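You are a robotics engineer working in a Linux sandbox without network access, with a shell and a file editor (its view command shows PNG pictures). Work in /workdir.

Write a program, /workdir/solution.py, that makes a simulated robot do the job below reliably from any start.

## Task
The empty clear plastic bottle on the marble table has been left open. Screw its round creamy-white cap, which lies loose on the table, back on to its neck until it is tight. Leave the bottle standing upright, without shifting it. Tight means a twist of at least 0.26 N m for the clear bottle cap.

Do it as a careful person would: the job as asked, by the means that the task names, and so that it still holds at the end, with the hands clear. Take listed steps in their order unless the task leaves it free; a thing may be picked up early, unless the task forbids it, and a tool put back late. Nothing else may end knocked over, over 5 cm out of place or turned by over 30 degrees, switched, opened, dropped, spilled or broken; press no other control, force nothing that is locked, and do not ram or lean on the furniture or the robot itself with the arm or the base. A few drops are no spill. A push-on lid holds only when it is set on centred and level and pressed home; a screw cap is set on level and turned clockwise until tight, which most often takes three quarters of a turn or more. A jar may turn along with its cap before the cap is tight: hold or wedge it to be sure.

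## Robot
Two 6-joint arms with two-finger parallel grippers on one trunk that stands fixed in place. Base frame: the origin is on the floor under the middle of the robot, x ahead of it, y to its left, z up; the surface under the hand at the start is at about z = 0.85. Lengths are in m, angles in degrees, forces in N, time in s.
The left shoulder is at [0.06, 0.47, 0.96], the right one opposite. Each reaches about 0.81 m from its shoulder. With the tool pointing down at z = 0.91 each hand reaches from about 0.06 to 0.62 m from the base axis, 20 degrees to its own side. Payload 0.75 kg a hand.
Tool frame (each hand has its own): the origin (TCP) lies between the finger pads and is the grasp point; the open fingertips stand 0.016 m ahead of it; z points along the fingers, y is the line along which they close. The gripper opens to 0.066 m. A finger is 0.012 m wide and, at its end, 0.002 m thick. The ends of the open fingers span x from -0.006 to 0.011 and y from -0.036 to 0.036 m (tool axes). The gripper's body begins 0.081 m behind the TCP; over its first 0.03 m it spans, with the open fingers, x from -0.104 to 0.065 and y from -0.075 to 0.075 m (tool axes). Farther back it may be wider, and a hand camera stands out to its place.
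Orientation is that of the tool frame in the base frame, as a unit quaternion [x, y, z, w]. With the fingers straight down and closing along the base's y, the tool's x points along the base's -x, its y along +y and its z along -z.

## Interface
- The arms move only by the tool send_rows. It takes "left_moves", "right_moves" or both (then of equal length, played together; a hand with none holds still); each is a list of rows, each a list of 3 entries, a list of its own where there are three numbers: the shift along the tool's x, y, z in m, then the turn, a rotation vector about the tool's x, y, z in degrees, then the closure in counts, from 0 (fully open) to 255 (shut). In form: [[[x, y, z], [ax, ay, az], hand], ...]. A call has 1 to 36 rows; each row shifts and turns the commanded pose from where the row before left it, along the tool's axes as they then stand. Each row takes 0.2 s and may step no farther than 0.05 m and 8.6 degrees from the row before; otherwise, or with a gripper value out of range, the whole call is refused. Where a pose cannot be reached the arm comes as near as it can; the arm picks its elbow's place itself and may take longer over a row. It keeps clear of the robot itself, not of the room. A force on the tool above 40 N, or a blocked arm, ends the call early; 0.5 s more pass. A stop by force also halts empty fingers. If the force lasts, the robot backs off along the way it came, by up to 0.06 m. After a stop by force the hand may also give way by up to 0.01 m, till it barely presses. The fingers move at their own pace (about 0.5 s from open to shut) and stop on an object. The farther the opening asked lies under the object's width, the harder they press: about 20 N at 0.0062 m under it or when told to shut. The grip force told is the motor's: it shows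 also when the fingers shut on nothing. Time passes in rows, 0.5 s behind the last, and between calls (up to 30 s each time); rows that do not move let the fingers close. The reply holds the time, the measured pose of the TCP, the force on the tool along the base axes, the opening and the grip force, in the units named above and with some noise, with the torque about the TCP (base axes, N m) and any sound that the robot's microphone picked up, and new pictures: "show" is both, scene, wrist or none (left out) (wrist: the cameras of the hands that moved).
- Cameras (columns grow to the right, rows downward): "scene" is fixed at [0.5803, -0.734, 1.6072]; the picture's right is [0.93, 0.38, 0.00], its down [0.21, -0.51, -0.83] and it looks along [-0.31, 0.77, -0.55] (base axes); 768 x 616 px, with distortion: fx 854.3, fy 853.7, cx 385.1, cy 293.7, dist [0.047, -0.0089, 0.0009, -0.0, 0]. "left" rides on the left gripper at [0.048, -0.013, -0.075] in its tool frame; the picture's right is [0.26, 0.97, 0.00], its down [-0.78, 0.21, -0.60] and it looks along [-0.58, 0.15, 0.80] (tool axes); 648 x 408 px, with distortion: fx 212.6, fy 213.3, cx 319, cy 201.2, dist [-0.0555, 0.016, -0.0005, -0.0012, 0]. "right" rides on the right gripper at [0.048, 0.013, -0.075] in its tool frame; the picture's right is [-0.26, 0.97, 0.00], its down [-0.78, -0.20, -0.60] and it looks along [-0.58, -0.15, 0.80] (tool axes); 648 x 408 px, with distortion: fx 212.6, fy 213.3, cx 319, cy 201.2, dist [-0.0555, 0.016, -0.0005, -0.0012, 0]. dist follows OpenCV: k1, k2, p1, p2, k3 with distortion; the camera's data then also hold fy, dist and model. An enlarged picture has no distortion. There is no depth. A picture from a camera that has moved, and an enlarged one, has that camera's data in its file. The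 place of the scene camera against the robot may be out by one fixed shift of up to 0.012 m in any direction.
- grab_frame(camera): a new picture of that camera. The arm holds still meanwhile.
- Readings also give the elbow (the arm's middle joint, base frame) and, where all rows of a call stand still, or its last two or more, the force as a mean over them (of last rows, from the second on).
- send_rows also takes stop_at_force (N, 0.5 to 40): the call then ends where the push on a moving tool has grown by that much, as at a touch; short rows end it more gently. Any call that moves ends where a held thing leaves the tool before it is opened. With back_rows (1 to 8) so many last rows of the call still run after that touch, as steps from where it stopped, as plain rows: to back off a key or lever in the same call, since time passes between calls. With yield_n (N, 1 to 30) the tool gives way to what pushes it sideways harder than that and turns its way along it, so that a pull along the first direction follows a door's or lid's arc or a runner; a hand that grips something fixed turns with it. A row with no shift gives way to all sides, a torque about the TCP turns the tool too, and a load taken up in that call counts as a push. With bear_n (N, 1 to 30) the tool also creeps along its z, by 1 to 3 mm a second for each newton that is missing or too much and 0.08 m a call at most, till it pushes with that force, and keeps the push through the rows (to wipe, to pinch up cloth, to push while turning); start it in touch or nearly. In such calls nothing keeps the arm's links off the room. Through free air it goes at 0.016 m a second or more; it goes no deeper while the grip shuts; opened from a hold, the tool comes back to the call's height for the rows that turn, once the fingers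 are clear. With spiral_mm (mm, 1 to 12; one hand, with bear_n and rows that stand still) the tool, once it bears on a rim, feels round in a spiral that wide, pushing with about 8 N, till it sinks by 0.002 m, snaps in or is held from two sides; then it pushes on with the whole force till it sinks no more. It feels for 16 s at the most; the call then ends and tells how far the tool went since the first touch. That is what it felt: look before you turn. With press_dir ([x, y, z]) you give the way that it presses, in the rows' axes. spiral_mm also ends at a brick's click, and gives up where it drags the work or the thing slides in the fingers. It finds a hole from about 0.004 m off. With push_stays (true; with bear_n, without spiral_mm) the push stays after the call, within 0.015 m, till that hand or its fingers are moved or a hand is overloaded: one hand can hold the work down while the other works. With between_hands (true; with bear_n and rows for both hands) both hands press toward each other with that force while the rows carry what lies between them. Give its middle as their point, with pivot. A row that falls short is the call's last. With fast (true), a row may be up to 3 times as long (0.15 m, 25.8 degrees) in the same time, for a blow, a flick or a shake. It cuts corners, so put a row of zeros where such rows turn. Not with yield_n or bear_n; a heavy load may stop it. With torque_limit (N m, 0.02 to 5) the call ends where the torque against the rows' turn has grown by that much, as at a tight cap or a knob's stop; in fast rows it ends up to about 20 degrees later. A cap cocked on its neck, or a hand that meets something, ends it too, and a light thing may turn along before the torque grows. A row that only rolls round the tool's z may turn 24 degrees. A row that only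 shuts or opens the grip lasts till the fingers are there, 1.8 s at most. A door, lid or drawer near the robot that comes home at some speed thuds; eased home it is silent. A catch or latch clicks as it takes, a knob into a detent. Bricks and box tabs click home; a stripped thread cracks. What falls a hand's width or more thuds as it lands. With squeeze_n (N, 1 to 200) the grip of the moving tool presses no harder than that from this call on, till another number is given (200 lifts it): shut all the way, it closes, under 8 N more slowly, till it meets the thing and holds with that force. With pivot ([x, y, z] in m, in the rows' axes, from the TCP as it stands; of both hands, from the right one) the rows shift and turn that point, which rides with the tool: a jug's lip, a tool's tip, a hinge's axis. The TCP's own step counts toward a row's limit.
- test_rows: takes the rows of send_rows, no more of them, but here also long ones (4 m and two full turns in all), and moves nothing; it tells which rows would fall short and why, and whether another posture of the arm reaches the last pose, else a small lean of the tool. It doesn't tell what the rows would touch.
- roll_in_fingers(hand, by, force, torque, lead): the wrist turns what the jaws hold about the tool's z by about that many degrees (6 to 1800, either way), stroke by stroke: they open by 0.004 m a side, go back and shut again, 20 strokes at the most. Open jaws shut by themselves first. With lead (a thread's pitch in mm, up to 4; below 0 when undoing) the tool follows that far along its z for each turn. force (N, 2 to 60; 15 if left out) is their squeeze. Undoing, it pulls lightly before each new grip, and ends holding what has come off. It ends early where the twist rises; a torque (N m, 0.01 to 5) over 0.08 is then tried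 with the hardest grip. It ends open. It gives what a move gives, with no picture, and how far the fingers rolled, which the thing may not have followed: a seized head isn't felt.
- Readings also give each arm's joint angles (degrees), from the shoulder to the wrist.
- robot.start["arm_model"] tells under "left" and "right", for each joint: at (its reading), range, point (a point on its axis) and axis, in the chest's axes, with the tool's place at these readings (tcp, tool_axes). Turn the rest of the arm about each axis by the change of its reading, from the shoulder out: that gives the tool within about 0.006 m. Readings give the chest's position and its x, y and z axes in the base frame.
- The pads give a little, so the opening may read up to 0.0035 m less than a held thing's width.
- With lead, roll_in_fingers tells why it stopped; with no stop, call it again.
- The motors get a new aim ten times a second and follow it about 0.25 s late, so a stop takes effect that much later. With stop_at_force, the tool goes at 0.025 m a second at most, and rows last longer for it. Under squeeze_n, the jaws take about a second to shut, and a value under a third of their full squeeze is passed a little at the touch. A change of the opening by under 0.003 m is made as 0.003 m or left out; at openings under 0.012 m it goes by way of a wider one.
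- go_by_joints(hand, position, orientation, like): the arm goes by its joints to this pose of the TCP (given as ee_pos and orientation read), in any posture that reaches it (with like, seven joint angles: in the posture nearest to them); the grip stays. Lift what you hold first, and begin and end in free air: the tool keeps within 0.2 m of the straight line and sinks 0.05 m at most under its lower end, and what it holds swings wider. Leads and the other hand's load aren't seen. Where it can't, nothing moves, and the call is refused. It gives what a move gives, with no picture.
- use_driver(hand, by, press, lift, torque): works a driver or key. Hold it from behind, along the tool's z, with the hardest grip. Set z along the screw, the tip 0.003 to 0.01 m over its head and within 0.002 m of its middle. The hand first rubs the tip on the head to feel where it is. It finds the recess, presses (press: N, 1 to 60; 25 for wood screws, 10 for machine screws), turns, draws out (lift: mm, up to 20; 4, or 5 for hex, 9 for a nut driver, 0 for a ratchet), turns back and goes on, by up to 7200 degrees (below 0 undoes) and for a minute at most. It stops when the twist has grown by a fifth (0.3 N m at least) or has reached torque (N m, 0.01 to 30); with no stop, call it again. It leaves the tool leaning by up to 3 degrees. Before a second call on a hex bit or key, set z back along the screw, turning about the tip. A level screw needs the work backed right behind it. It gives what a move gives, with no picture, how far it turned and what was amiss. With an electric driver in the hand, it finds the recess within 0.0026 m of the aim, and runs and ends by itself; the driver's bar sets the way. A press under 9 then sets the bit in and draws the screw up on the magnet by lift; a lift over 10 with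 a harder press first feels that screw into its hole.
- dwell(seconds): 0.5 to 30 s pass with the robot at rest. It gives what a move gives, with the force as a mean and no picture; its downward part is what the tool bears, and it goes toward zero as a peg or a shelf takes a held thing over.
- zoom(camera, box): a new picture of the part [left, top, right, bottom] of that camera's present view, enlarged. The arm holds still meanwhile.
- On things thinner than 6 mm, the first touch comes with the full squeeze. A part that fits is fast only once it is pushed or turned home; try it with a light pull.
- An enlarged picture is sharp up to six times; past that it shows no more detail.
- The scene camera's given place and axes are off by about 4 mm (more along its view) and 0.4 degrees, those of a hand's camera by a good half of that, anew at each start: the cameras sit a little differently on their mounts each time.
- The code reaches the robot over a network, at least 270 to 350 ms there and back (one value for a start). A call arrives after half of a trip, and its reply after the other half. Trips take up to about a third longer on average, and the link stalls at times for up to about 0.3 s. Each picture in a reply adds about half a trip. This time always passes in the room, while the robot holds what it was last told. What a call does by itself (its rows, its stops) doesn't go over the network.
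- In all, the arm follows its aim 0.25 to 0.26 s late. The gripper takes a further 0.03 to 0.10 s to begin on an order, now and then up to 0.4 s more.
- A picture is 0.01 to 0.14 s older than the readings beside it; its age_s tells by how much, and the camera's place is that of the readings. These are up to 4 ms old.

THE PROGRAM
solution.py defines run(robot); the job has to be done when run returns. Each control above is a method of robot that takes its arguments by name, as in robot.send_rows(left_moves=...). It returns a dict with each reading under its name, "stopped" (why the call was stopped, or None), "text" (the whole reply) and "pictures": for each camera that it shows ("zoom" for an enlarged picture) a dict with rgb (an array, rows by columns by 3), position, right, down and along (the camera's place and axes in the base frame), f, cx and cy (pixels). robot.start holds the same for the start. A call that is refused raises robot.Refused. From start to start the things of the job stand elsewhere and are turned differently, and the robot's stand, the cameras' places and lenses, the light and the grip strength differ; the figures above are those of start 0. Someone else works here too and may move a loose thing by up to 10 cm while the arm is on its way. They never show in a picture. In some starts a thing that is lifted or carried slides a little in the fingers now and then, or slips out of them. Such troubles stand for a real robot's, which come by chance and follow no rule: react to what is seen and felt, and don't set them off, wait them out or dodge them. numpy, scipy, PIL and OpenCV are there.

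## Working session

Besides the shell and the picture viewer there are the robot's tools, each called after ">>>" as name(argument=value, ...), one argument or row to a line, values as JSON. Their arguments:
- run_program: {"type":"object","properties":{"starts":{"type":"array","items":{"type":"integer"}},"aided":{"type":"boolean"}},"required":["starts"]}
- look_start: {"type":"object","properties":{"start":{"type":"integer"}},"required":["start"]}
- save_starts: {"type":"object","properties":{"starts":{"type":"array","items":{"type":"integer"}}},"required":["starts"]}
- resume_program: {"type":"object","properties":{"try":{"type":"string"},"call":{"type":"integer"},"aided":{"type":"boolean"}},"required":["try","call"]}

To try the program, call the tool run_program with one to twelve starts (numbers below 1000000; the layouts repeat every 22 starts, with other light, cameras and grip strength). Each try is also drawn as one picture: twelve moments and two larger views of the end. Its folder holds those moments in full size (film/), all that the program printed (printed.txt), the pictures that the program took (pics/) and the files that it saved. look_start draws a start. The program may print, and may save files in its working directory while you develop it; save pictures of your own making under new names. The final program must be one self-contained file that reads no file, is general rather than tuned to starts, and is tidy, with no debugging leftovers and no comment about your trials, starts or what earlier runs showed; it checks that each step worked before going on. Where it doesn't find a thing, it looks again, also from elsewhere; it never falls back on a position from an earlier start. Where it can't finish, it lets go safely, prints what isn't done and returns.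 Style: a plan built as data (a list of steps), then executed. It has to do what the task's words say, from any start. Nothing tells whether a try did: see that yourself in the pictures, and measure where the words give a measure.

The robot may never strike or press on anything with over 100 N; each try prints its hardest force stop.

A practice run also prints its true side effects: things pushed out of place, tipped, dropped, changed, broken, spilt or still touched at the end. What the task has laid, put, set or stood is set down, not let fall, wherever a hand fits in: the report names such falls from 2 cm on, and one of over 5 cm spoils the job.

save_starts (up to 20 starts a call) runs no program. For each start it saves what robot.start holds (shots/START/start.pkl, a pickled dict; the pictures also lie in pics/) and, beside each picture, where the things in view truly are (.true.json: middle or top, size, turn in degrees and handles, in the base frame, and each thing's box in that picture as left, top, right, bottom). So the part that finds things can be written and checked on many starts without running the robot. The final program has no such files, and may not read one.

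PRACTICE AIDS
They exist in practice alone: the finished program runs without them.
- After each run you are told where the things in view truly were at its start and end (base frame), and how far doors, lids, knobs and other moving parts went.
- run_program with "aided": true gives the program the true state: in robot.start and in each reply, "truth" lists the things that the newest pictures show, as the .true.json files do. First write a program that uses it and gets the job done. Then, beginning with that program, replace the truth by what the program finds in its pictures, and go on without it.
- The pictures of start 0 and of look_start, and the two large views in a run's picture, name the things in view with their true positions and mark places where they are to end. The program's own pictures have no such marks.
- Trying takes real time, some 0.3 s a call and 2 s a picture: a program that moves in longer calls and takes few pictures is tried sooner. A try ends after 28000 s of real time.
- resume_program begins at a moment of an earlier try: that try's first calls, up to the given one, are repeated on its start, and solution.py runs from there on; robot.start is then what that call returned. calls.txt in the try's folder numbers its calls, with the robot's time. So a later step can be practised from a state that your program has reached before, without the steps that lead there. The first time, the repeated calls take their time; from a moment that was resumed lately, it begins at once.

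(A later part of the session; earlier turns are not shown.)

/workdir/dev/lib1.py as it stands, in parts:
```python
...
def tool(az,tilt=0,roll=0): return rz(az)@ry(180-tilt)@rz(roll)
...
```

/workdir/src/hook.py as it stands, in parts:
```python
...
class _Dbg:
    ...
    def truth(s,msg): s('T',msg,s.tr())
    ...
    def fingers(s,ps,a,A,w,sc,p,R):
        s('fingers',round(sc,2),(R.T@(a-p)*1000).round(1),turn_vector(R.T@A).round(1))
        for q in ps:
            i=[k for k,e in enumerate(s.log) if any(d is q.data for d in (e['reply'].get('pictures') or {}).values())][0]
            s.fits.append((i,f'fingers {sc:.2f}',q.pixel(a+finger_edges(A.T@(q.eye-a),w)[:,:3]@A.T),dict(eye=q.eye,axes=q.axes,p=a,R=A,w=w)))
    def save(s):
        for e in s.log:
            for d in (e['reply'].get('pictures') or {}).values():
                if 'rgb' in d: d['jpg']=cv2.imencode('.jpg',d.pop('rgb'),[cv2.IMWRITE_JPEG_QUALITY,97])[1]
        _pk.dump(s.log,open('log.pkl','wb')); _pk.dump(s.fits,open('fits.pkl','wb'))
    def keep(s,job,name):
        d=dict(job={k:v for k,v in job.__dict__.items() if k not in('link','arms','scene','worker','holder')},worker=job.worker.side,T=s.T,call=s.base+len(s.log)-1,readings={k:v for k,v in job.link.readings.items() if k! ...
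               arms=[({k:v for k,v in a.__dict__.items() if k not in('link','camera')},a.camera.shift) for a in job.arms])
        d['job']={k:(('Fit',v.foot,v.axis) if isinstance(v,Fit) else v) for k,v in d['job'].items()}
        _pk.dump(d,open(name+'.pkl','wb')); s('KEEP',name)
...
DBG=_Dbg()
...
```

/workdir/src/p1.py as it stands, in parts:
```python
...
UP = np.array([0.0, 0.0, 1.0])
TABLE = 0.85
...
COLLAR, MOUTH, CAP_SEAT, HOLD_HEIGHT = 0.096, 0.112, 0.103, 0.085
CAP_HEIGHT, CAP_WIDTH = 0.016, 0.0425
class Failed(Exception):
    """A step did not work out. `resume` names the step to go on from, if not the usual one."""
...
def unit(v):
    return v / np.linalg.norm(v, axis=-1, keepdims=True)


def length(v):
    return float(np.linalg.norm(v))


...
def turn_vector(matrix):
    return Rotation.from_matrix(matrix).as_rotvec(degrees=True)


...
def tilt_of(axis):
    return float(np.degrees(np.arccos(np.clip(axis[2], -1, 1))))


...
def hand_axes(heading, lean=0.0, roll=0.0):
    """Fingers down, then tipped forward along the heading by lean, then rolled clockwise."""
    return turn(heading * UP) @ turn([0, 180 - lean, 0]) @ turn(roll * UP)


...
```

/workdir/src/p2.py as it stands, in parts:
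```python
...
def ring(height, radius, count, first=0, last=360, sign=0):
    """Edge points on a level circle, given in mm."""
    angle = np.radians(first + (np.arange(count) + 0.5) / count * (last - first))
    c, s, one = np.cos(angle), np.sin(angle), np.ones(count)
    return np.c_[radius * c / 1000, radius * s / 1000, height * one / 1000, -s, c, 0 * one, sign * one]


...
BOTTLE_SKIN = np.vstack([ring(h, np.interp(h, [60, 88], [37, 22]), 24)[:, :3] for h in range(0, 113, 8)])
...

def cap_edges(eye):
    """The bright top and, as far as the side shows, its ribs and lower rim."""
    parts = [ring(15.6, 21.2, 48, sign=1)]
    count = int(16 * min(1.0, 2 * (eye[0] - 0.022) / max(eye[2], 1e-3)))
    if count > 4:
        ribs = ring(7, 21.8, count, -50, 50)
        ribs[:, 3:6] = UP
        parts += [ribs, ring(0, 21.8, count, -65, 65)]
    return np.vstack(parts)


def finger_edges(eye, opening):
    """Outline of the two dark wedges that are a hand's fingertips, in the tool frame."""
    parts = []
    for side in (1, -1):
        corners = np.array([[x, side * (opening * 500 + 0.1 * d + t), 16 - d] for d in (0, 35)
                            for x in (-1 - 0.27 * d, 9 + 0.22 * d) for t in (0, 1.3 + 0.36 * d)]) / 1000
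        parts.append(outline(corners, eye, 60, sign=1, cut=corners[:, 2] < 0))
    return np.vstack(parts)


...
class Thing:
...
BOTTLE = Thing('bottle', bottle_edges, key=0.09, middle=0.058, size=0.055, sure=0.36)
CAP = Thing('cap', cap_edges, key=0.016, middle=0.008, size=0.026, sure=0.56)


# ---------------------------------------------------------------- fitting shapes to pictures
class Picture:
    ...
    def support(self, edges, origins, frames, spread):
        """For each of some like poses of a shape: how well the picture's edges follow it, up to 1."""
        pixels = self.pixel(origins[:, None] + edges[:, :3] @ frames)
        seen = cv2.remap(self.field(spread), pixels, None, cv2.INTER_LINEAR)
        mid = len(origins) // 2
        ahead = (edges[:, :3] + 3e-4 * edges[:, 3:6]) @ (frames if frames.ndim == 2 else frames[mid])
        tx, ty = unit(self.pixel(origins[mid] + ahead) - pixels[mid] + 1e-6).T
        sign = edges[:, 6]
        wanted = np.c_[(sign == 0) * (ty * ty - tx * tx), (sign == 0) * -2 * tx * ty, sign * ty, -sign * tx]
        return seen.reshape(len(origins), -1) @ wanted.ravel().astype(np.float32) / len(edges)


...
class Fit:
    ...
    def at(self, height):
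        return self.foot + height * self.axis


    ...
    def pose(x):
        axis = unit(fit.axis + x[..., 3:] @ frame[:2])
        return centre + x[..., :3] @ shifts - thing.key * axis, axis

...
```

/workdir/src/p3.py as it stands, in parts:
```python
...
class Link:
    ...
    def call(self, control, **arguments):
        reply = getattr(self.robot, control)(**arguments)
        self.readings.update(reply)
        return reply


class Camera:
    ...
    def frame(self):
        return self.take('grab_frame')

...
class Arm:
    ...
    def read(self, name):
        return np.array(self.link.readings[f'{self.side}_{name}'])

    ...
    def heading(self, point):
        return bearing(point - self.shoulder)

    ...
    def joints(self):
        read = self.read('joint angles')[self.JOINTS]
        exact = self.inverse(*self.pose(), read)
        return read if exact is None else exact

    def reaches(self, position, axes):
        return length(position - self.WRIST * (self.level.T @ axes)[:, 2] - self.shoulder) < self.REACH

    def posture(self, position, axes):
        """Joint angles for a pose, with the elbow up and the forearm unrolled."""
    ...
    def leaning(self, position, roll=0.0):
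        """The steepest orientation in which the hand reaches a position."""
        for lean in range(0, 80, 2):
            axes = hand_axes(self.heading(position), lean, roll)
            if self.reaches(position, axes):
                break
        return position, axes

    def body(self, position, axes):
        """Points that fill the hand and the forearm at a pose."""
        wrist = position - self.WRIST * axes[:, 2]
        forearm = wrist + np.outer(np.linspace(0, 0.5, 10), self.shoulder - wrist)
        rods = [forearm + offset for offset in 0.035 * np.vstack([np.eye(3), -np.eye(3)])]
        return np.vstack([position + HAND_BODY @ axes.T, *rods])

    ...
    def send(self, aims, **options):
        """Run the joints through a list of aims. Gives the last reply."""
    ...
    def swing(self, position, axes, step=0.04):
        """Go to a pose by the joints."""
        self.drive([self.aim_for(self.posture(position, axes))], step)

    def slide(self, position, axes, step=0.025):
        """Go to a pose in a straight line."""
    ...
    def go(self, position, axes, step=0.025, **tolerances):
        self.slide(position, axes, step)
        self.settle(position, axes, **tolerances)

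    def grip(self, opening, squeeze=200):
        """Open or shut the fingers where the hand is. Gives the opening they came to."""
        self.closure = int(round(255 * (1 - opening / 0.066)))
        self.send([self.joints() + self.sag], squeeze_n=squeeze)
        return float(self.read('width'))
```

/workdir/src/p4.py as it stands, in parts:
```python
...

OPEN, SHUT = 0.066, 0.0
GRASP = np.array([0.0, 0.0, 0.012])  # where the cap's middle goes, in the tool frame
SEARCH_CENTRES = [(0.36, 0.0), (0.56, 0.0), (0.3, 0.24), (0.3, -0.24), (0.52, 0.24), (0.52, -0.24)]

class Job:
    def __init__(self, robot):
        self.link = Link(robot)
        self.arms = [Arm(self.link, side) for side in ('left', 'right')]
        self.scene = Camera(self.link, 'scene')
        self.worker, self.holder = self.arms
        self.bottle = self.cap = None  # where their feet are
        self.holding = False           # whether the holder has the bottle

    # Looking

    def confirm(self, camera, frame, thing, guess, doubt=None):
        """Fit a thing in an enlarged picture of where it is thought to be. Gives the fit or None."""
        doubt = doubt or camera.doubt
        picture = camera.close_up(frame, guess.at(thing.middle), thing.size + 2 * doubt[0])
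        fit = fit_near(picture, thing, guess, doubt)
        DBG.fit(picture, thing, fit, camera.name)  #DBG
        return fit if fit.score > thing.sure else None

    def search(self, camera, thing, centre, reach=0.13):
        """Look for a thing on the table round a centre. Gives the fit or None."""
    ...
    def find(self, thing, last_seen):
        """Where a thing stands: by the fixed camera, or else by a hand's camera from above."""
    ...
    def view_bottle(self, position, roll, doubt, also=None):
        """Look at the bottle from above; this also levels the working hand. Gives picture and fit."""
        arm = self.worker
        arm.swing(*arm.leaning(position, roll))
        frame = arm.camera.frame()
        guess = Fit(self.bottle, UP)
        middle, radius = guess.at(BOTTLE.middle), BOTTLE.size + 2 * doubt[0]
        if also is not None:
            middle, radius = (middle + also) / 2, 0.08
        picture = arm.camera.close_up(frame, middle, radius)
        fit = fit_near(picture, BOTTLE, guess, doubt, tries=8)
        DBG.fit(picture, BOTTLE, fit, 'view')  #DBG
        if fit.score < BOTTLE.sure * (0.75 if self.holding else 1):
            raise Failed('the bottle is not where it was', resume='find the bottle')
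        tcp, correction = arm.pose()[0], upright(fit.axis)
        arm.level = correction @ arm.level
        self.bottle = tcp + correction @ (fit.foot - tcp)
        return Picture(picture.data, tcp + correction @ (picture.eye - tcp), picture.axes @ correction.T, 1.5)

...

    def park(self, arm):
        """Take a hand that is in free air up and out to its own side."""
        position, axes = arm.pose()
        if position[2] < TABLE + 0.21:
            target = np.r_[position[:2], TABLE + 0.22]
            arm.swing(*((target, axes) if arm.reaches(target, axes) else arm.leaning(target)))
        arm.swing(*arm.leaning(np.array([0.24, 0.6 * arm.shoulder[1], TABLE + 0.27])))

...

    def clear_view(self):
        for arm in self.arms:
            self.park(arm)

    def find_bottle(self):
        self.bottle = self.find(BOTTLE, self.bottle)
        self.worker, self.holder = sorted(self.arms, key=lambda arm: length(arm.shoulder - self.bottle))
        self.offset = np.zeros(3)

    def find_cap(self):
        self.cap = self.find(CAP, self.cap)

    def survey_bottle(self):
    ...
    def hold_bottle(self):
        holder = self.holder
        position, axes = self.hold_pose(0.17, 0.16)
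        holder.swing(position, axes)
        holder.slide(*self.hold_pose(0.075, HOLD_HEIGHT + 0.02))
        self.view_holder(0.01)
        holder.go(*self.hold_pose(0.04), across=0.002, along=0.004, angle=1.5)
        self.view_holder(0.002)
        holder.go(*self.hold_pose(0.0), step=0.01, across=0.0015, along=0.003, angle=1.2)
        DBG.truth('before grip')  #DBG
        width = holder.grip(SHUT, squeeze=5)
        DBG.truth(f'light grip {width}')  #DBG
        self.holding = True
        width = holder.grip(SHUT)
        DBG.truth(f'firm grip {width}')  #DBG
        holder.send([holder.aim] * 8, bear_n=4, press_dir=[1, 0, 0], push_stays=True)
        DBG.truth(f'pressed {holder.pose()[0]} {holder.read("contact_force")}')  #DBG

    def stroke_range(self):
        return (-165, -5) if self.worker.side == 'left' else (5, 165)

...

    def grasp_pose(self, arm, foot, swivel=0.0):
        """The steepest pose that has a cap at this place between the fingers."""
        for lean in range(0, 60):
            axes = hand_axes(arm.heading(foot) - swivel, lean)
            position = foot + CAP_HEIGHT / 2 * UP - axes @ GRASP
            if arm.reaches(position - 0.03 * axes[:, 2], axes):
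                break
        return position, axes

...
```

```bash
cd /workdir && python - <<'EOF'
s=open('src/p2.py').read()
s=s.replace("wanted = np.c_[(sign == 0) * (ty * ty - tx * tx), (sign == 0) * -2 * tx * ty, sign * ty, -sign * tx]",
"wanted = np.c_[(1 - sign) * (ty * ty - tx * tx), (1 - sign) * -2 * tx * ty, sign * ty, -sign * tx]")
s=s.replace("ring(15.6, 21.2, 48, sign=1)","ring(15.6, 21.2, 48, sign=sign)").replace("def cap_edges(eye):","def cap_edges(eye, sign=1):")
s=s.replace("60, sign=1, cut","60, sign=0.4, cut")
s=s.replace("""size=0.026, sure=0.56)
""","""size=0.026, sure=0.56)
SHADED_CAP = Thing('cap', lambda eye: cap_edges(eye, sign=0), key=0.016, middle=0.008, size=0.026, sure=0.45)
""")
open('src/p2.py','w').write(s)

s=open('src/p3.py').read()
s=s.replace("""    def grip(self, opening""","""    def twist(self, angle, pivot, **options):
        \"\"\"Turn clockwise about the vertical through a point of the tool. Gives angle and torque.\"\"\"
        before = self.pose()[1]
        down, count, still = before.T @ -UP, int(np.ceil(abs(angle) / 8)), [0, 0, 0]
        rows = [[still, (down * angle / count).tolist(), self.closure]] * count + [[still, still, self.closure]] * 2
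        self.link.call('send_rows', **{f'{self.side}_moves': rows}, pivot=pivot.tolist(), press_dir=down.tolist(), **options)
        self.aim = self.joints() + self.sag
        axes = self.pose()[1]
        return -turn_vector(axes @ before.T)[2], -(self.level @ self.read('wrist_torque')) @ axes[:, 2] / down[2]

    def grip(self, opening""")
open('src/p3.py','w').write(s)

s=open('src/p4.py').read()
i=s.index("    def grasp_pose")
s=s[:i]+'''    def choose_grasp(self):
        """The steepest orientation that reaches the cap and the neck and keeps clear of bottle and holder."""
        arm, best, most = self.worker, None, 0.008
        position, axes = self.holder.pose()
        others = cKDTree(np.vstack([self.bottle + BOTTLE_SKIN, self.holder.body(position + self.offset, axes)]))
        options = [(lean, swivel) for lean in range(0, 46, 3) for swivel in range(-160, 161, 20)]
        for lean, swivel in sorted(options, key=lambda option: option[0] + abs(option[1]) / 8):
            over_neck = grasp_pose(self.bottle + (MOUTH + 0.025) * UP, arm.heading(self.bottle), lean)
            position, axes = grasp_pose(self.cap, arm.heading(self.cap) - swivel, lean)
            way_in = [position - back * axes[:, 2] for back in (0.03, 0)]
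            if arm.reaches(*over_neck) and all(arm.reaches(point, axes) for point in way_in):
                room = min(others.query(arm.body(point, axes))[0].min() for point in way_in)
                if room > most and arm.can_take(position, axes):
                    best, most = (arm.heading(self.cap) - swivel, lean), room + 0.004
                    if room > 0.028:
                        break
        DBG('grasp', best, arm.heading(self.cap), most)  #DBG
        if best is None:
            raise Failed(f'the {arm.side} hand cannot get at the cap', resume='clear the view')
        return best

    def look_at_cap(self, doubt, thing=CAP):
        camera = self.worker.camera
        return self.confirm(camera, camera.frame(), thing, Fit(self.cap, UP), doubt)

    def find_cap(self):
        arm = self.worker
        arm.grip(OPEN)
        self.rise(arm)
        for attempt in range(2):
            arm.swing(*arm.leaning(self.cap + 0.17 * UP + 0.06 * unit((arm.shoulder - self.cap) * [1, 1, 0])))
            fit = self.look_at_cap((0.008, 0.006, 1.5)) or self.search(arm.camera, CAP, self.cap)
            if fit:
                self.cap = fit.at(CAP_HEIGHT) - CAP_HEIGHT * UP
                return
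            self.park(arm)
            self.cap = self.find(CAP, self.cap)
        raise Failed('the hand does not see the cap')

    def pick_cap(self):
        arm = self.worker
        heading, self.lean = self.choose_grasp()
        position, axes = grasp_pose(self.cap, heading, self.lean)
        arm.swing(*arm.nearest(position - 0.15 * axes[:, 2], axes))
        for distance in (0.03, 0.015):
            arm.go(position - distance * axes[:, 2], axes, across=0.002, along=0.003, angle=1.5)
            fit = self.look_at_cap((0.003, 0.004, 1.5), SHADED_CAP)
            if not fit:
                arm.slide(*arm.nearest(position - 0.15 * axes[:, 2], axes))
                raise Failed('the cap is not where it was')
            self.cap = fit.at(CAP_HEIGHT) - CAP_HEIGHT * UP
            position, axes = grasp_pose(self.cap, heading, self.lean)
        arm.go(position, axes, step=0.008, across=0.0015, along=0.002, angle=1.5)
        DBG.truth('before pick')  #DBG
        width = arm.grip(SHUT)
        DBG.truth(f'picked {width}')  #DBG
        self.check_grip()
        position, axes = arm.pose()
        self.carried = Fit(axes.T @ (self.cap - position), axes.T @ UP)
        arm.slide(position - 0.03 * axes[:, 2], axes)
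        DBG.truth('lifted')  #DBG
        self.view_carried()
        arm.slide(*arm.nearest(position - 0.15 * axes[:, 2], axes))
        DBG.truth('up')  #DBG

    def check_grip(self):
        if abs(self.worker.read('width') - CAP_WIDTH) > 0.003:
            raise Failed('the cap is not in the fingers', resume='find the cap')

    def view_carried(self):
        arm = self.worker
        self.check_grip()
        position, axes = arm.pose()
        guess = Fit(position + axes @ self.carried.foot, axes @ self.carried.axis)
        fit = self.confirm(arm.camera, arm.camera.frame(), SHADED_CAP, guess, (0.002, 0.002, 3.0))
        if fit:
            self.carried = Fit(axes.T @ (fit.foot - position), axes.T @ fit.axis)
            DBG('carried', self.carried.foot, np.degrees(self.carried.axis[:2]), self.lean)  #DBG

    def carry_pose(self, height):
        axes = hand_axes(self.worker.heading(self.bottle), self.lean)
        return self.bottle + (height + CAP_HEIGHT / 2) * UP - axes @ self.carried.at(CAP_HEIGHT / 2), axes

    def carried_height(self):
        position, axes = self.worker.pose()
        return (position + axes @ self.carried.at(CAP_HEIGHT / 2) - self.bottle)[2] - CAP_HEIGHT / 2

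    def set_cap_on(self):
        arm = self.worker
        arm.swing(*self.carry_pose(MOUTH + 0.025))
        DBG.truth('over')  #DBG
        self.view_carried()
        arm.go(*self.carry_pose(MOUTH + 0.004), step=0.01)
        DBG.truth('hover')  #DBG
        down = (arm.pose()[1].T @ -UP).tolist()
        arm.send([arm.aim] * 12, bear_n=3, press_dir=down)
        DBG.truth(f'down {self.carried_height()}')  #DBG
        if self.carried_height() > CAP_SEAT + 0.004:
            arm.send([arm.aim] * 10, bear_n=5, spiral_mm=5, press_dir=down)
            DBG.truth(f'spiral {self.carried_height()}')  #DBG
        self.check_grip()
        if self.carried_height() > CAP_SEAT + 0.004:
            arm.slide(*self.carry_pose(MOUTH + 0.025))
            raise Failed('the cap does not go over the neck')
        arm.grip(AJAR)
        DBG.truth('released')  #DBG
        position, axes = arm.pose()
        arm.slide(position + 0.02 * UP, axes)
        self.cap, self.turned = self.bottle + CAP_SEAT * UP, 0.0

    def stroke(self):
        """Lean, and first and last heading, of a stroke: a roll, or a leaning hand's swing round the neck."""
        arm, above = self.worker, self.cap + 0.015 * UP
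        for lean in range(0, 50, 2):
            ends = arm.heading(self.cap) - np.array((-40, 40) if lean else self.stroke_range())
            if all(arm.reaches(*grasp_pose(above, heading, lean)) for heading in ends):
                return lean, *ends
        raise Failed('the hand does not reach round the neck', resume='clear the view')

    def screw_cap(self):
        arm, free = self.worker, []
        lean, first, last = self.stroke()
        DBG('stroke', lean, first, last)  #DBG
        arm.swing(*grasp_pose(self.cap + 0.015 * UP, first, lean))
        fit = self.look_at_cap((0.002, 0.002, 2.0), SHADED_CAP)
        while self.turned < 900:
            foot = self.cap - min(self.turned, FULL_TURN) / 360 * PITCH * UP
            arm.slide(*grasp_pose(foot + 0.003 * UP, first, lean))
            arm.go(*grasp_pose(foot, first, lean), step=0.008, across=0.001, along=0.0012, angle=1.0)
            DBG.truth('before regrip')  #DBG
            arm.grip(SHUT)
            self.check_grip()
            left, twist, firm = first - last, 0.0, 0
            while left > 3 and firm < 2:
                gentle = self.turned > FULL_TURN - 50 or twist > 0.1
                angle, torque = arm.twist(min(left, 4 if gentle else 24), GRASP, bear_n=4, **({} if gentle else {'torque_limit': 0.25}))
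                left, self.turned = left - max(angle, 2), self.turned + angle
                free += [torque] * (not gentle)
                twist = torque - min(np.median(free), 0.2)
                firm = firm + 1 + (twist > TWIST + 0.1) if twist > TWIST else 0
                DBG.truth(f'turned {self.turned:.0f} torque {torque:.2f} twist {twist:.2f} holder {self.holder.read("wrist_torque")[2]}')  #DBG
            arm.grip(AJAR)
            if firm >= 2:
                if self.turned < FULL_TURN - 70:
                    raise Failed('the cap jams before it is home')
                return
            middle = grasp_pose(foot + 0.003 * UP, (first + last) / 2, lean)
            arm.slide(*middle)
        raise Failed('the cap does not get tight')

    def let_go(self):
        arm = self.worker
        position, axes = arm.pose()
        arm.slide(*arm.nearest(position - 0.06 * axes[:, 2], axes))
        DBG.truth('worker up')  #DBG
        self.release_bottle()
        DBG.truth('holder out')  #DBG

    def check_result(self):
        fit = self.look_at_cap((0.004, 0.003, 2.0), SHADED_CAP)
        self.park(self.worker)
        self.park(self.holder)
        DBG.truth('end')  #DBG
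'''
s=s.replace('''    def find_bottle(self):
        self.bottle = self.find(BOTTLE, self.bottle)
        self.worker, self.holder = sorted(self.arms, key=lambda arm: length(arm.shoulder - self.bottle))
        self.offset = np.zeros(3)

    def find_cap(self):
        self.cap = self.find(CAP, self.cap)
''','''    def find_things(self):
        self.bottle = self.find(BOTTLE, self.bottle)
        self.cap = self.find(CAP, self.cap)

        def strain(arm):
            return max(length(arm.shoulder - self.bottle), length(arm.shoulder - self.cap) - 0.13)
        self.worker, self.holder = sorted(self.arms, key=strain)
        self.offset = np.zeros(3)
''')
s=s.replace('''    def clear_view(self):
        for arm in self.arms:
            self.park(arm)
''','''    def clear_view(self):
        self.rise(self.worker)
        self.release_bottle()
        for arm in (self.worker, self.holder):
            self.park(arm)
''')
s=s.replace('''    def park(self, arm):
        """Take a hand that is in free air up and out to its own side."""
        position, axes = arm.pose()
        if position[2] < TABLE + 0.21:
            target = np.r_[position[:2], TABLE + 0.22]
            arm.swing(*((target, axes) if arm.reaches(target, axes) else arm.leaning(target)))
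''','''    def rise(self, arm):
        position, axes = arm.pose()
        if position[2] < TABLE + 0.19:
            arm.slide(*arm.nearest(np.r_[position[:2], TABLE + 0.2], axes))

    def release_bottle(self):
        """Open the holder, if it is at the bottle, and back it out along its fingers."""
        holder = self.holder
        position, axes = holder.pose()
        if tilt_of(-axes[:, 2]) > 80 and position[2] < TABLE + 0.15:
            if holder.closure:
                holder.grip(OPEN)
            DBG.truth('holder open')  #DBG
            position, axes = holder.pose()
            holder.slide(position - 0.07 * axes[:, 2] + 0.02 * UP, axes, step=0.012)
            holder.slide(position - 0.13 * axes[:, 2] + 0.09 * UP, axes)
        self.holding = False

    def park(self, arm):
        """Take a hand that is in free air up and out to its own side."""
        self.rise(arm)
''')
s=s.replace("OPEN, SHUT = 0.066, 0.0\n","OPEN, AJAR, SHUT = 0.066, 0.057, 0.0\nPITCH, FULL_TURN, TWIST = 0.004, 270, 0.37\nFINGER_CORNER = np.array([0.011, 0.0, 0.016])\n")
s=s.replace('''

class Job:''','''

def grasp_pose(foot, heading, lean):
    """The pose that has a cap between the fingers, with their tips just above its lower rim."""
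    axes = hand_axes(heading, lean)
    return foot + (0.0035 - axes[2] @ (FINGER_CORNER - GRASP)) * UP - axes @ GRASP, axes


class Job:''')
s=s.replace('''        DBG.truth('before grip')  #DBG
        width = holder.grip(SHUT, squeeze=5)
''','''        DBG.truth('before grip')  #DBG
        width = holder.grip(SHUT, squeeze=5)
        if not 0.043 < width < 0.06:
            raise Failed('the fingers did not get the bottle by its shoulder')
''')
s=s.replace("resume='find the bottle'","resume='clear the view'")
s+='''

# ---------------------------------------------------------------- the plan

@dataclass(frozen=True)
class Step:
    name: str
    action: Callable
    resume: str  # the step to go on from if this one fails


PLAN = [
    Step('clear the view', Job.clear_view, resume='clear the view'),
    Step('find the bottle and the cap', Job.find_things, resume='clear the view'),
    Step('look the bottle over', Job.survey_bottle, resume='clear the view'),
    Step('hold the bottle', Job.hold_bottle, resume='clear the view'),
    Step('measure the neck', Job.measure_neck, resume='clear the view'),
    Step('find the cap', Job.find_cap, resume='clear the view'),
    Step('pick up the cap', Job.pick_cap, resume='find the cap'),
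    Step('set the cap on the neck', Job.set_cap_on, resume='set the cap on the neck'),
    Step('screw the cap tight', Job.screw_cap, resume='let go'),
    Step('let go', Job.let_go, resume='let go'),
    Step('check the result', Job.check_result, resume='check the result'),
]
'''
open('src/p4.py','w').write(s)

s=open('src/p3.py').read()
s=s.replace('''    def body(self''','''    def can_take(self, position, axes):
        try:
            self.posture(position, axes)
        except Failed:
            return False
        return True

    def nearest(self, position, axes):
        """The pose, drawn towards the shoulder as far as its reach asks."""
        inward = unit((self.shoulder - position) * [1, 1, 0])
        for distance in np.arange(0, 0.3, 0.005):
            if self.reaches(position + distance * inward, axes):
                break
        return position + distance * inward, axes

    def body(self''')
open('src/p3.py','w').write(s)
EOF
cat > src/x1.py <<'EOF'
def run(robot):
    job=Job(robot); names=[s.name for s in PLAN]; i=0; n=0
    try:
        while i<len(PLAN):
            st=PLAN[i]; DBG('==',st.name,job.link.readings['time_s'])
            try:
                st.action(job); DBG.keep(job,f'k{i}'); i+=1
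            except (Failed,robot.Refused) as e:
                DBG('FAILED',e); DBG.truth(''); print('FAILED',st.name,':',e); n+=1
                if n>3: break
                i=names.index(getattr(e,'resume',None) or st.resume)
    finally: DBG.save()
EOF
dev/mk x1
```

```text
1035 solution.py
```

>>> run_program(
  starts=[1,2,20],
  aided=true,
)

```text
start 1: the program ran to its end; ended at 178 s after 119 calls; force stops 0; side effects: none; picture: runs/021_start1/film.png
truly, at the start (base frame, m): clear bottle middle [0.268, -0.018, 0.906], turned -8.0 degrees; clear bottle cap middle [0.47, -0.04, 0.858], turned -90.0 degrees; scale tare button middle [0.544, 0.015, 0.869], slid to -0.0 (shut 0.0, open 0.002); clean paper cup middle [0.55, 0.25, 0.892], turned -80.0 degrees; steel plate middle [0.583, -0.253, 0.864], turned -90.0 degrees; steel plate middle [0.583, -0.252, 0.86], turned -90.0 degrees; clean paper cup middle [0.54, 0.345, 0.892], turned -125.0 degrees; scale middle [0.63, 0.07, 0.859], turned -90.0 degrees; mint-stained paper cup middle [0.544, -0.416, 0.892], turned -90.0 degrees; short stirring stick middle [0.55, -0.419, 0.896], turned -3.0 degrees
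truly, at the end (base frame, m): clear bottle middle [0.263, -0.014, 0.906], turned -12.0 degrees; clear bottle cap middle [0.263, -0.014, 0.957], turned 20.0 degrees; scale tare button middle [0.544, 0.015, 0.869], slid to -0.0 (shut 0.0, open 0.002); clean paper cup middle [0.55, 0.25, 0.892], turned -80.0 degrees; short stirring stick middle [0.55, -0.419, 0.896], turned -3.0 degrees; mint-stained paper cup middle [0.544, -0.416, 0.892], turned -90.0 degrees; clean paper cup middle [0.54, 0.345, 0.892], turned -125.0 degrees; steel plate middle [0.583, -0.253, 0.864], turned -90.0 degrees; steel plate middle [0.583, -0.252, 0.86], turned -90.0 degrees; scale middle [0.63, 0.07, 0.859], turned -90.0 degrees
truly, parts that move: scale tare button slides from 0 (shut) to 2 (open) mm: -0 at the start, -0 to -0 on the way, -0 at the end

start 2: the program ran to its end; ended at 229 s after 153 calls; force stops 1, the hardest at 40 N; side effects: none; picture: runs/021_start2/film.png
truly, at the start (base frame, m): clear bottle middle [0.288, -0.084, 0.906], turned -102.0 degrees; clear bottle cap middle [0.47, 0.06, 0.858], turned -90.0 degrees; short stirring stick middle [0.55, -0.319, 0.896], turned -3.0 degrees; mint-stained paper cup middle [0.544, -0.316, 0.892], turned -90.0 degrees; steel plate middle [0.583, -0.153, 0.864], turned -90.0 degrees; steel plate middle [0.583, -0.152, 0.86], turned -90.0 degrees; scale tare button middle [0.544, 0.115, 0.869], slid to -0.0 (shut 0.0, open 0.002); purple-stained paper cup middle [0.643, -0.283, 0.892], turned -90.0 degrees; orange-stained paper cup middle [0.637, -0.356, 0.892], turned -90.0 degrees; marbled stirring stick middle [0.691, -0.324, 0.906], turned 157.0 degrees; cream-stained stirring stick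 middle [0.659, -0.415, 0.903], turned 179.0 degrees; white-tipped stirring stick middle [0.704, -0.316, 0.896], turned 142.0 degrees; pink-smeared stirring stick middle [0.726, -0.251, 0.913], turned 161.0 degrees; pink-stained paper cup middle [0.703, -0.324, 0.892], turned -90.0 degrees; scale middle [0.63, 0.17, 0.859], turned -90.0 degrees; cream-stained paper cup middle [0.671, -0.42, 0.892], turned -90.0 degrees
truly, at the end (base frame, m): clear bottle middle [0.348, -0.142, 0.906], turned -100.0 degrees; clear bottle cap middle [0.348, -0.142, 0.957], turned -83.0 degrees; scale tare button middle [0.544, 0.115, 0.869], slid to -0.0 (shut 0.0, open 0.002); steel plate middle [0.583, -0.153, 0.864], turned -90.0 degrees; steel plate middle [0.583, -0.152, 0.86], turned -90.0 degrees; scale middle [0.63, 0.17, 0.859], turned -90.0 degrees; clean paper cup middle [0.55, 0.35, 0.892], turned -80.0 degrees; short stirring stick middle [0.55, -0.319, 0.896], turned -3.0 degrees; mint-stained paper cup middle [0.544, -0.316, 0.892], turned -90.0 degrees
truly, parts that move: scale tare button slides from 0 (shut) to 2 (open) mm: -0 at the start, -0 to -0 on the way, -0 at the end
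FAILED look the bottle over : the bottle is not where it was

start 20: the program ran to its end; ended at 256 s after 156 calls; force stops 0; side effects: none; picture: runs/021_start20/film.png
truly, at the start (base frame, m): clear bottle middle [0.395, 0.004, 0.906], turned 99.0 degrees; clear bottle cap middle [0.47, 0.11, 0.858], turned -90.0 degrees; scale tare button middle [0.544, 0.165, 0.869], slid to -0.0 (shut 0.0, open 0.002); steel plate middle [0.583, -0.103, 0.864], turned -90.0 degrees; steel plate middle [0.583, -0.102, 0.86], turned -90.0 degrees; clean paper cup middle [0.55, 0.4, 0.892], turned -80.0 degrees; scale middle [0.63, 0.22, 0.859], turned -90.0 degrees; short stirring stick middle [0.55, -0.269, 0.896], turned -3.0 degrees; mint-stained paper cup middle [0.544, -0.266, 0.892], turned -90.0 degrees; clean paper cup middle [0.54, 0.495, 0.892], turned -125.0 degrees; purple-stained paper cup middle [0.643, -0.233, 0.892], turned -90.0 degrees
truly, at the end (base frame, m): clear bottle middle [0.397, -0.013, 0.906], turned 100.0 degrees; clear bottle cap middle [0.397, -0.013, 0.957], turned 8.0 degrees; short stirring stick middle [0.55, -0.269, 0.896], turned -3.0 degrees; mint-stained paper cup middle [0.544, -0.266, 0.892], turned -90.0 degrees; clean paper cup middle [0.55, 0.4, 0.892], turned -80.0 degrees; scale tare button middle [0.544, 0.165, 0.869], slid to -0.0 (shut 0.0, open 0.002); clean paper cup middle [0.54, 0.495, 0.892], turned -125.0 degrees; orange-stained paper cup middle [0.637, -0.306, 0.892], turned -90.0 degrees
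truly, parts that move: scale tare button slides from 0 (shut) to 2 (open) mm: -0 at the start, -0 to -0 on the way, -0 at the end
```

```bash
cd /workdir && dev/lg 021_start2 | cut -c1-190 | grep -v "settle\|KEEP" | head -0; cat runs/021_start2/log.txt | sed 's/  */ /g' | cut -c1-190 | grep -v "settle\|KEEP"
```

```text
[0] == clear the view 0.0
[2] == find the bottle and the cap 4.9
[4] search bottle scene [0.36 0. 0.85] [0.63, 0.63, 0.6, 0.59, 0.54, 0.45, 0.34, 0.32, 0.23, 0.19]
[5] fit bottle scene 0.77 [ 0.2997 -0.0795 0.8539] [-0.3 0. ] [11.4 4.6 3.9]
[8] search cap scene [0.36 0. 0.85] [0.76, 0.42, 0.39, 0.36, 0.3, 0.29, 0.28, 0.27, 0.27, 0.25]
[9] fit cap scene 0.88 [0.4805 0.0632 0.8552] [1.2 0.1] [10.7 3.2 5.2]
[10] == look the bottle over 4.9
[13] fit bottle view 0.66 [ 0.2955 -0.1029 0.8512] [-0.5 3.1] [ 7. -15.9 1.2]
[16] fit bottle view 0.09 [ 0.2948 -0.094 0.8425] [ 1.1 -3. ] [-45.1 44.1 -7.6]
[16] FAILED the bottle is not where it was
[16] T tle[0.341, -0.141, 0.906] y-100.0 t0 cap[0.47, 0.06, 0.858] y-90.0 t0
[16] == clear the view 15.4
[19] == find the bottle and the cap 21.8
[21] search bottle scene [ 0.2938 -0.0918 0.85 ] [0.6, 0.56, 0.5, 0.31, 0.31, 0.2, 0.18, 0.17, 0.16, 0.16]
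[22] fit bottle scene 0.7 [ 0.352 -0.136 0.8561] [-0.3 0.1] [10.7 5.2 6.1]
[25] search cap scene [0.4822 0.0636 0.85 ] [0.76, 0.32, 0.28, 0.27, 0.27, 0.26, 0.25, 0.22, 0.21, 0.2]
[26] fit cap scene 0.88 [0.4805 0.0632 0.8551] [1.2 0.1] [10.7 3.2 5.1]
[27] == look the bottle over 21.8
[30] fit bottle view 0.65 [ 0.3426 -0.1483 0.8513] [0.6 0.1] [ 2.2 -7.3 1.2]
[33] fit bottle view 0.61 [ 0.3438 -0.1474 0.8516] [ 0.2 -0.2] [ 3. -6.6 1.6]
[33] == hold the bottle 31.5
[38] fit bottle view 0.53 [ 0.3468 -0.1452 0.852 ] [-0.6 0.1] [ 5.2 -4.1 2. ]
[41] fit bottle view 0.54 [ 0.348 -0.1433 0.8519] [ 0. -0.1] [ 7. -2.3 1.9]
[41] fingers 0.28 [ -9.8 -16.5 5.2] [-4. 1.7 3.1]
[47] fit bottle view 0.53 [ 0.3477 -0.1437 0.8513] [ 0.2 -0.2] [ 6.9 -2.9 1.3]
[50] fit bottle view 0.53 [ 0.346 -0.1458 0.8518] [0.3 0.2] [ 5.2 -4.6 1.8]
[50] fingers 0.47 [-11.3 -15. 2.1] [ 0.2 -2.2 -1. ]
[55] T before grip tle[0.342, -0.141, 0.906] y-99.0 t0 cap[0.47, 0.06, 0.858] y-90.0 t0
[56] T light grip 0.0525 tle[0.344, -0.14, 0.906] y-99.0 t0 cap[0.47, 0.06, 0.858] y-90.0 t0
[57] T firm grip 0.0522 tle[0.345, -0.14, 0.906] y-99.0 t0 cap[0.47, 0.06, 0.858] y-90.0 t0
[58] T pressed [ 0.3602 -0.1377 0.9266] [-5.1 11.8 9.8] tle[0.345, -0.141, 0.906] y-99.0 t0 cap[0.47, 0.06, 0.858] y-90.0 t0
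[58] == measure the neck 74.9
[61] fit bottle view 0.55 [ 0.3487 -0.1475 0.8511] [ 0.2 -0.2] [ 3.9 -6.7 1.1]
[64] fit bottle view 0.51 [ 0.3514 -0.1464 0.8508] [-0.3 0.3] [ 6.1 -4.2 0.8]
[64] neck [array([ 0.3492, -0.1481, 0.8511]), array([ 0.3506, -0.1458, 0.8508])] [ 0.3501 -0.147 0.8509 -0.0014 0.0001] [ 2.8257 -0.5325 0.0266] [ 3.0895 -0.1949 0.0171]
[64] == find the cap 84.6
[69] fit cap right 0.18 [0.476 0.0901 0.8664] [-1.4 -3.3] [ 5.8 29.7 16.4]
[71] search cap right [0.4822 0.0636 0.85 ] [0.61, 0.43, 0.31, 0.29, 0.22, 0.21, 0.2, 0.19, 0.19, 0.16]
[72] fit cap right 0.78 [0.476 0.0537 0.8468] [-1.3 1. ] [ 5.8 -6.2 -3.2]
[72] == pick up the cap 94.6
[72] grasp (91.57363043836307, 39) 51.57363043836306 0.0234829422864025
[77] fit cap right 0.49 [0.4688 0.0577 0.8454] [-2.6 -0.9] [-1.5 -2.4 -4.6]
[80] fit cap right 0.46 [0.4702 0.0591 0.8447] [-2.9 -1.1] [-0.2 -1.1 -5.3]
[84] T before pick tle[0.345, -0.143, 0.906] y-99.0 t0 cap[0.47, 0.06, 0.858] y-90.0 t0
[85] T picked 0.0426 tle[0.345, -0.143, 0.906] y-99.0 t0 cap[0.47, 0.06, 0.861] y-90.0 t0
[86] T lifted tle[0.345, -0.143, 0.906] y-99.0 t0 cap[0.469, 0.042, 0.865] y-90.0 t2
[88] fit cap right 0.5 [0.469 0.0408 0.8525] [-1.9 0.9] [-0.2 -1. -4.5]
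[88] carried [ 0.0067 -0.0015 0.0212] [-35.5202 3.1667] 39
[89] T up tle[0.345, -0.143, 0.906] y-99.0 t0 cap[0.475, -0.029, 0.985] y-92.0 t1
[89] == set the cap on the neck 119.4
[90] T over tle[0.345, -0.143, 0.906] y-99.0 t0 cap[0.346, -0.144, 1.015] y-135.0 t3
[92] fit cap right 0.57 [ 0.3505 -0.1475 1.0022] [-2.7 -0.8] [ 5.1 -3.7 -4.8]
[92] carried [ 0.0075 -0.0009 0.0218] [-35.2763 1.4689] 39
[94] T hover tle[0.345, -0.143, 0.906] y-99.0 t0 cap[0.347, -0.143, 0.979] y-134.0 t2
[95] T down 0.106954491717825 tle[0.346, -0.143, 0.906] y-99.0 t0 cap[0.349, -0.141, 0.971] y-135.0 t2
[96] T released tle[0.346, -0.143, 0.906] y-99.0 t0 cap[0.35, -0.141, 0.963] y-133.0 t25
[97] == screw the cap tight 132.6
[97] stroke 0 43.059951511667954 -116.94004848833205
[100] fit cap right 0.4 [ 0.3525 -0.1476 0.952 ] [-1.8 0.1] [ 2.2 -6.6 -3. ]
[103] T before regrip tle[0.346, -0.143, 0.906] y-99.0 t0 cap[0.349, -0.141, 0.963] y-134.0 t25
[105] T turned 24 torque 0.02 twist 0.00 holder 0.02 tle[0.346, -0.143, 0.906] y-99.0 t0 cap[0.348, -0.141, 0.961] y-152.0 t19
[106] # send_rows stopped in row 5 (right hand): the force on the tool passed its limit at 40 N (the readings are from after the stop); the commanded pose is now the measured one ['stops so 
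[106] T turned 48 torque -0.10 twist -0.06 holder 0.15 tle[0.347, -0.142, 0.906] y-99.0 t1 cap[0.348, -0.142, 0.961] y-179.0 t1
[107] # send_rows None ['stops so far: 1, the hardest at 40 N']
[107] T turned 71 torque 0.09 twist 0.08 holder 0.04 tle[0.348, -0.142, 0.906] y-99.0 t1 cap[0.348, -0.142, 0.96] y158.0 t1
[108] # send_rows None ['stops so far: 1, the hardest at 40 N']
[108] T turned 96 torque 0.09 twist 0.03 holder -0.11 tle[0.348, -0.142, 0.906] y-99.0 t1 cap[0.348, -0.142, 0.96] y134.0 t1
[109] # send_rows None ['stops so far: 1, the hardest at 40 N']
[109] T turned 120 torque 0.10 twist 0.01 holder -0.15 tle[0.348, -0.142, 0.906] y-99.0 t0 cap[0.348, -0.142, 0.959] y110.0 t0
[110] # send_rows None ['stops so far: 1, the hardest at 40 N']
[110] T turned 144 torque 0.08 twist -0.00 holder -0.07 tle[0.348, -0.142, 0.906] y-99.0 t0 cap[0.348, -0.142, 0.959] y86.0 t0
[111] # send_rows None ['stops so far: 1, the hardest at 40 N']
[111] T turned 160 torque 0.06 twist -0.02 holder -0.08 tle[0.348, -0.142, 0.906] y-99.0 t0 cap[0.348, -0.142, 0.959] y70.0 t0
[112] # send_rows None ['stops so far: 1, the hardest at 40 N']
[113] # send_rows None ['stops so far: 1, the hardest at 40 N']
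[114] # send_rows None ['stops so far: 1, the hardest at 40 N']
[115] # send_rows None ['stops so far: 1, the hardest at 40 N']
[116] # send_rows None ['stops so far: 1, the hardest at 40 N']
[117] # send_rows None ['stops so far: 1, the hardest at 40 N']
[117] T before regrip tle[0.347, -0.143, 0.906] y-99.0 t0 cap[0.347, -0.142, 0.959] y70.0 t0
[118] # send_rows None ['stops so far: 1, the hardest at 40 N']
[119] # send_rows None ['stops so far: 1, the hardest at 40 N']
[119] T turned 184 torque 0.06 twist -0.01 holder 0.0 tle[0.348, -0.142, 0.906] y-99.0 t0 cap[0.348, -0.142, 0.959] y46.0 t0
[120] # send_rows None ['stops so far: 1, the hardest at 40 N']
[120] T turned 207 torque 0.08 twist 0.00 holder 0.03 tle[0.348, -0.142, 0.906] y-99.0 t0 cap[0.348, -0.142, 0.958] y22.0 t0
[121] # send_rows None ['stops so far: 1, the hardest at 40 N']
[121] T turned 232 torque 0.06 twist -0.01 holder -0.03 tle[0.348, -0.142, 0.906] y-99.0 t0 cap[0.348, -0.142, 0.958] y-2.0 t0
[122] # send_rows None ['stops so far: 1, the hardest at 40 N']
[122] T turned 236 torque 0.08 twist 0.01 holder 0.02 tle[0.348, -0.142, 0.906] y-99.0 t0 cap[0.348, -0.142, 0.958] y-6.0 t0
[123] # send_rows None ['stops so far: 1, the hardest at 40 N']
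[123] T turned 240 torque 0.08 twist 0.01 holder -0.07 tle[0.348, -0.142, 0.906] y-99.0 t0 cap[0.348, -0.142, 0.958] y-10.0 t1
[124] # send_rows None ['stops so far: 1, the hardest at 40 N']
[124] T turned 244 torque 0.06 twist -0.01 holder -0.01 tle[0.348, -0.142, 0.906] y-99.0 t0 cap[0.347, -0.142, 0.958] y-14.0 t0
[125] # send_rows None ['stops so far: 1, the hardest at 40 N']
[125] T turned 248 torque 0.07 twist -0.00 holder -0.11 tle[0.348, -0.142, 0.906] y-99.0 t0 cap[0.347, -0.142, 0.958] y-18.0 t0
[126] # send_rows None ['stops so far: 1, the hardest at 40 N']
[126] T turned 251 torque 0.11 twist 0.03 holder -0.02 tle[0.348, -0.142, 0.906] y-99.0 t0 cap[0.348, -0.142, 0.958] y-22.0 t1
[127] # send_rows None ['stops so far: 1, the hardest at 40 N']
[127] T turned 256 torque 0.08 twist 0.01 holder -0.14 tle[0.348, -0.142, 0.906] y-99.0 t0 cap[0.347, -0.142, 0.958] y-26.0 t1
[128] # send_rows None ['stops so far: 1, the hardest at 40 N']
[128] T turned 260 torque 0.05 twist -0.03 holder -0.12 tle[0.348, -0.142, 0.906] y-99.0 t0 cap[0.348, -0.142, 0.958] y-30.0 t1
[129] # send_rows None ['stops so far: 1, the hardest at 40 N']
[129] T turned 264 torque 0.08 twist 0.01 holder -0.13 tle[0.348, -0.142, 0.906] y-99.0 t0 cap[0.348, -0.142, 0.958] y-34.0 t1
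[130] # send_rows None ['stops so far: 1, the hardest at 40 N']
[130] T turned 268 torque 0.10 twist 0.02 holder -0.11 tle[0.348, -0.142, 0.906] y-99.0 t0 cap[0.348, -0.142, 0.958] y-38.0 t1
[131] # send_rows None ['stops so far: 1, the hardest at 40 N']
[131] T turned 272 torque 0.06 twist -0.01 holder -0.11 tle[0.348, -0.142, 0.906] y-99.0 t0 cap[0.348, -0.142, 0.958] y-42.0 t1
[132] # send_rows None ['stops so far: 1, the hardest at 40 N']
[132] T turned 276 torque 0.09 twist 0.02 holder -0.08 tle[0.348, -0.142, 0.906] y-99.0 t0 cap[0.348, -0.142, 0.958] y-46.0 t1
[133] # send_rows None ['stops so far: 1, the hardest at 40 N']
[133] T turned 280 torque 0.12 twist 0.05 holder -0.13 tle[0.348, -0.142, 0.906] y-99.0 t0 cap[0.348, -0.142, 0.958] y-50.0 t1
[134] # send_rows None ['stops so far: 1, the hardest at 40 N']
[134] T turned 284 torque 0.04 twist -0.03 holder -0.03 tle[0.348, -0.142, 0.906] y-99.0 t0 cap[0.348, -0.142, 0.958] y-54.0 t1
[135] # send_rows None ['stops so far: 1, the hardest at 40 N']
[135] T turned 288 torque 0.12 twist 0.05 holder -0.15 tle[0.348, -0.142, 0.906] y-99.0 t0 cap[0.348, -0.142, 0.958] y-58.0 t1
[136] # send_rows None ['stops so far: 1, the hardest at 40 N']
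[136] T turned 292 torque 0.11 twist 0.04 holder -0.08 tle[0.348, -0.142, 0.906] y-99.0 t0 cap[0.348, -0.142, 0.958] y-62.0 t1
[137] # send_rows None ['stops so far: 1, the hardest at 40 N']
[137] T turned 295 torque 0.22 twist 0.14 holder -0.22 tle[0.348, -0.142, 0.906] y-99.0 t0 cap[0.348, -0.142, 0.957] y-66.0 t1
[138] # send_rows None ['stops so far: 1, the hardest at 40 N']
[138] T turned 299 torque 0.26 twist 0.18 holder -0.21 tle[0.348, -0.142, 0.906] y-99.0 t0 cap[0.348, -0.142, 0.957] y-70.0 t1
[139] # send_rows None ['stops so far: 1, the hardest at 40 N']
[139] T turned 303 torque 0.30 twist 0.22 holder -0.3 tle[0.348, -0.142, 0.906] y-99.0 t0 cap[0.348, -0.142, 0.957] y-73.0 t1
[140] # send_rows None ['stops so far: 1, the hardest at 40 N']
[140] T turned 306 torque 0.39 twist 0.31 holder -0.28 tle[0.348, -0.142, 0.906] y-99.0 t0 cap[0.348, -0.142, 0.957] y-76.0 t0
[141] # send_rows None ['stops so far: 1, the hardest at 40 N']
[141] T turned 310 torque 0.51 twist 0.44 holder -0.39 tle[0.348, -0.142, 0.906] y-99.0 t0 cap[0.348, -0.142, 0.957] y-80.0 t0
[142] # send_rows None ['stops so far: 1, the hardest at 40 N']
[142] T turned 314 torque 0.57 twist 0.50 holder -0.37 tle[0.348, -0.142, 0.906] y-100.0 t0 cap[0.348, -0.142, 0.957] y-84.0 t0
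[143] # send_rows None ['stops so far: 1, the hardest at 40 N']
[143] == let go 208.1
[144] # send_rows None ['stops so far: 1, the hardest at 40 N']
[144] T worker up tle[0.348, -0.142, 0.906] y-100.0 t0 cap[0.348, -0.142, 0.957] y-83.0 t0
[145] # send_rows None ['stops so far: 1, the hardest at 40 N']
[145] T holder open tle[0.348, -0.142, 0.906] y-100.0 t0 cap[0.348, -0.142, 0.957] y-83.0 t0
[146] # send_rows None ['stops so far: 1, the hardest at 40 N']
[147] # send_rows None ['stops so far: 1, the hardest at 40 N']
[147] T holder out tle[0.348, -0.142, 0.906] y-100.0 t0 cap[0.348, -0.142, 0.957] y-83.0 t0
[147] == check the result 216.6
[149] fit cap right 0.67 [ 0.353 -0.1485 0.9483] [ 0.6 -0.4] [ 5.1 -6.6 -0.7]
[150] # send_rows None ['stops so far: 1, the hardest at 40 N']
[151] # send_rows None ['stops so far: 1, the hardest at 40 N']
[152] # send_rows None ['stops so far: 1, the hardest at 40 N']
[153] # send_rows None ["left hand out of reach, approached as far as the arm can: row 6 (row 6: the arm can't take that pose from this posture; short by 0.008 m and 3.0 degrees)", 'stops so
[153] T end tle[0.348, -0.142, 0.906] y-100.0 t0 cap[0.348, -0.142, 0.957] y-83.0 t0
```

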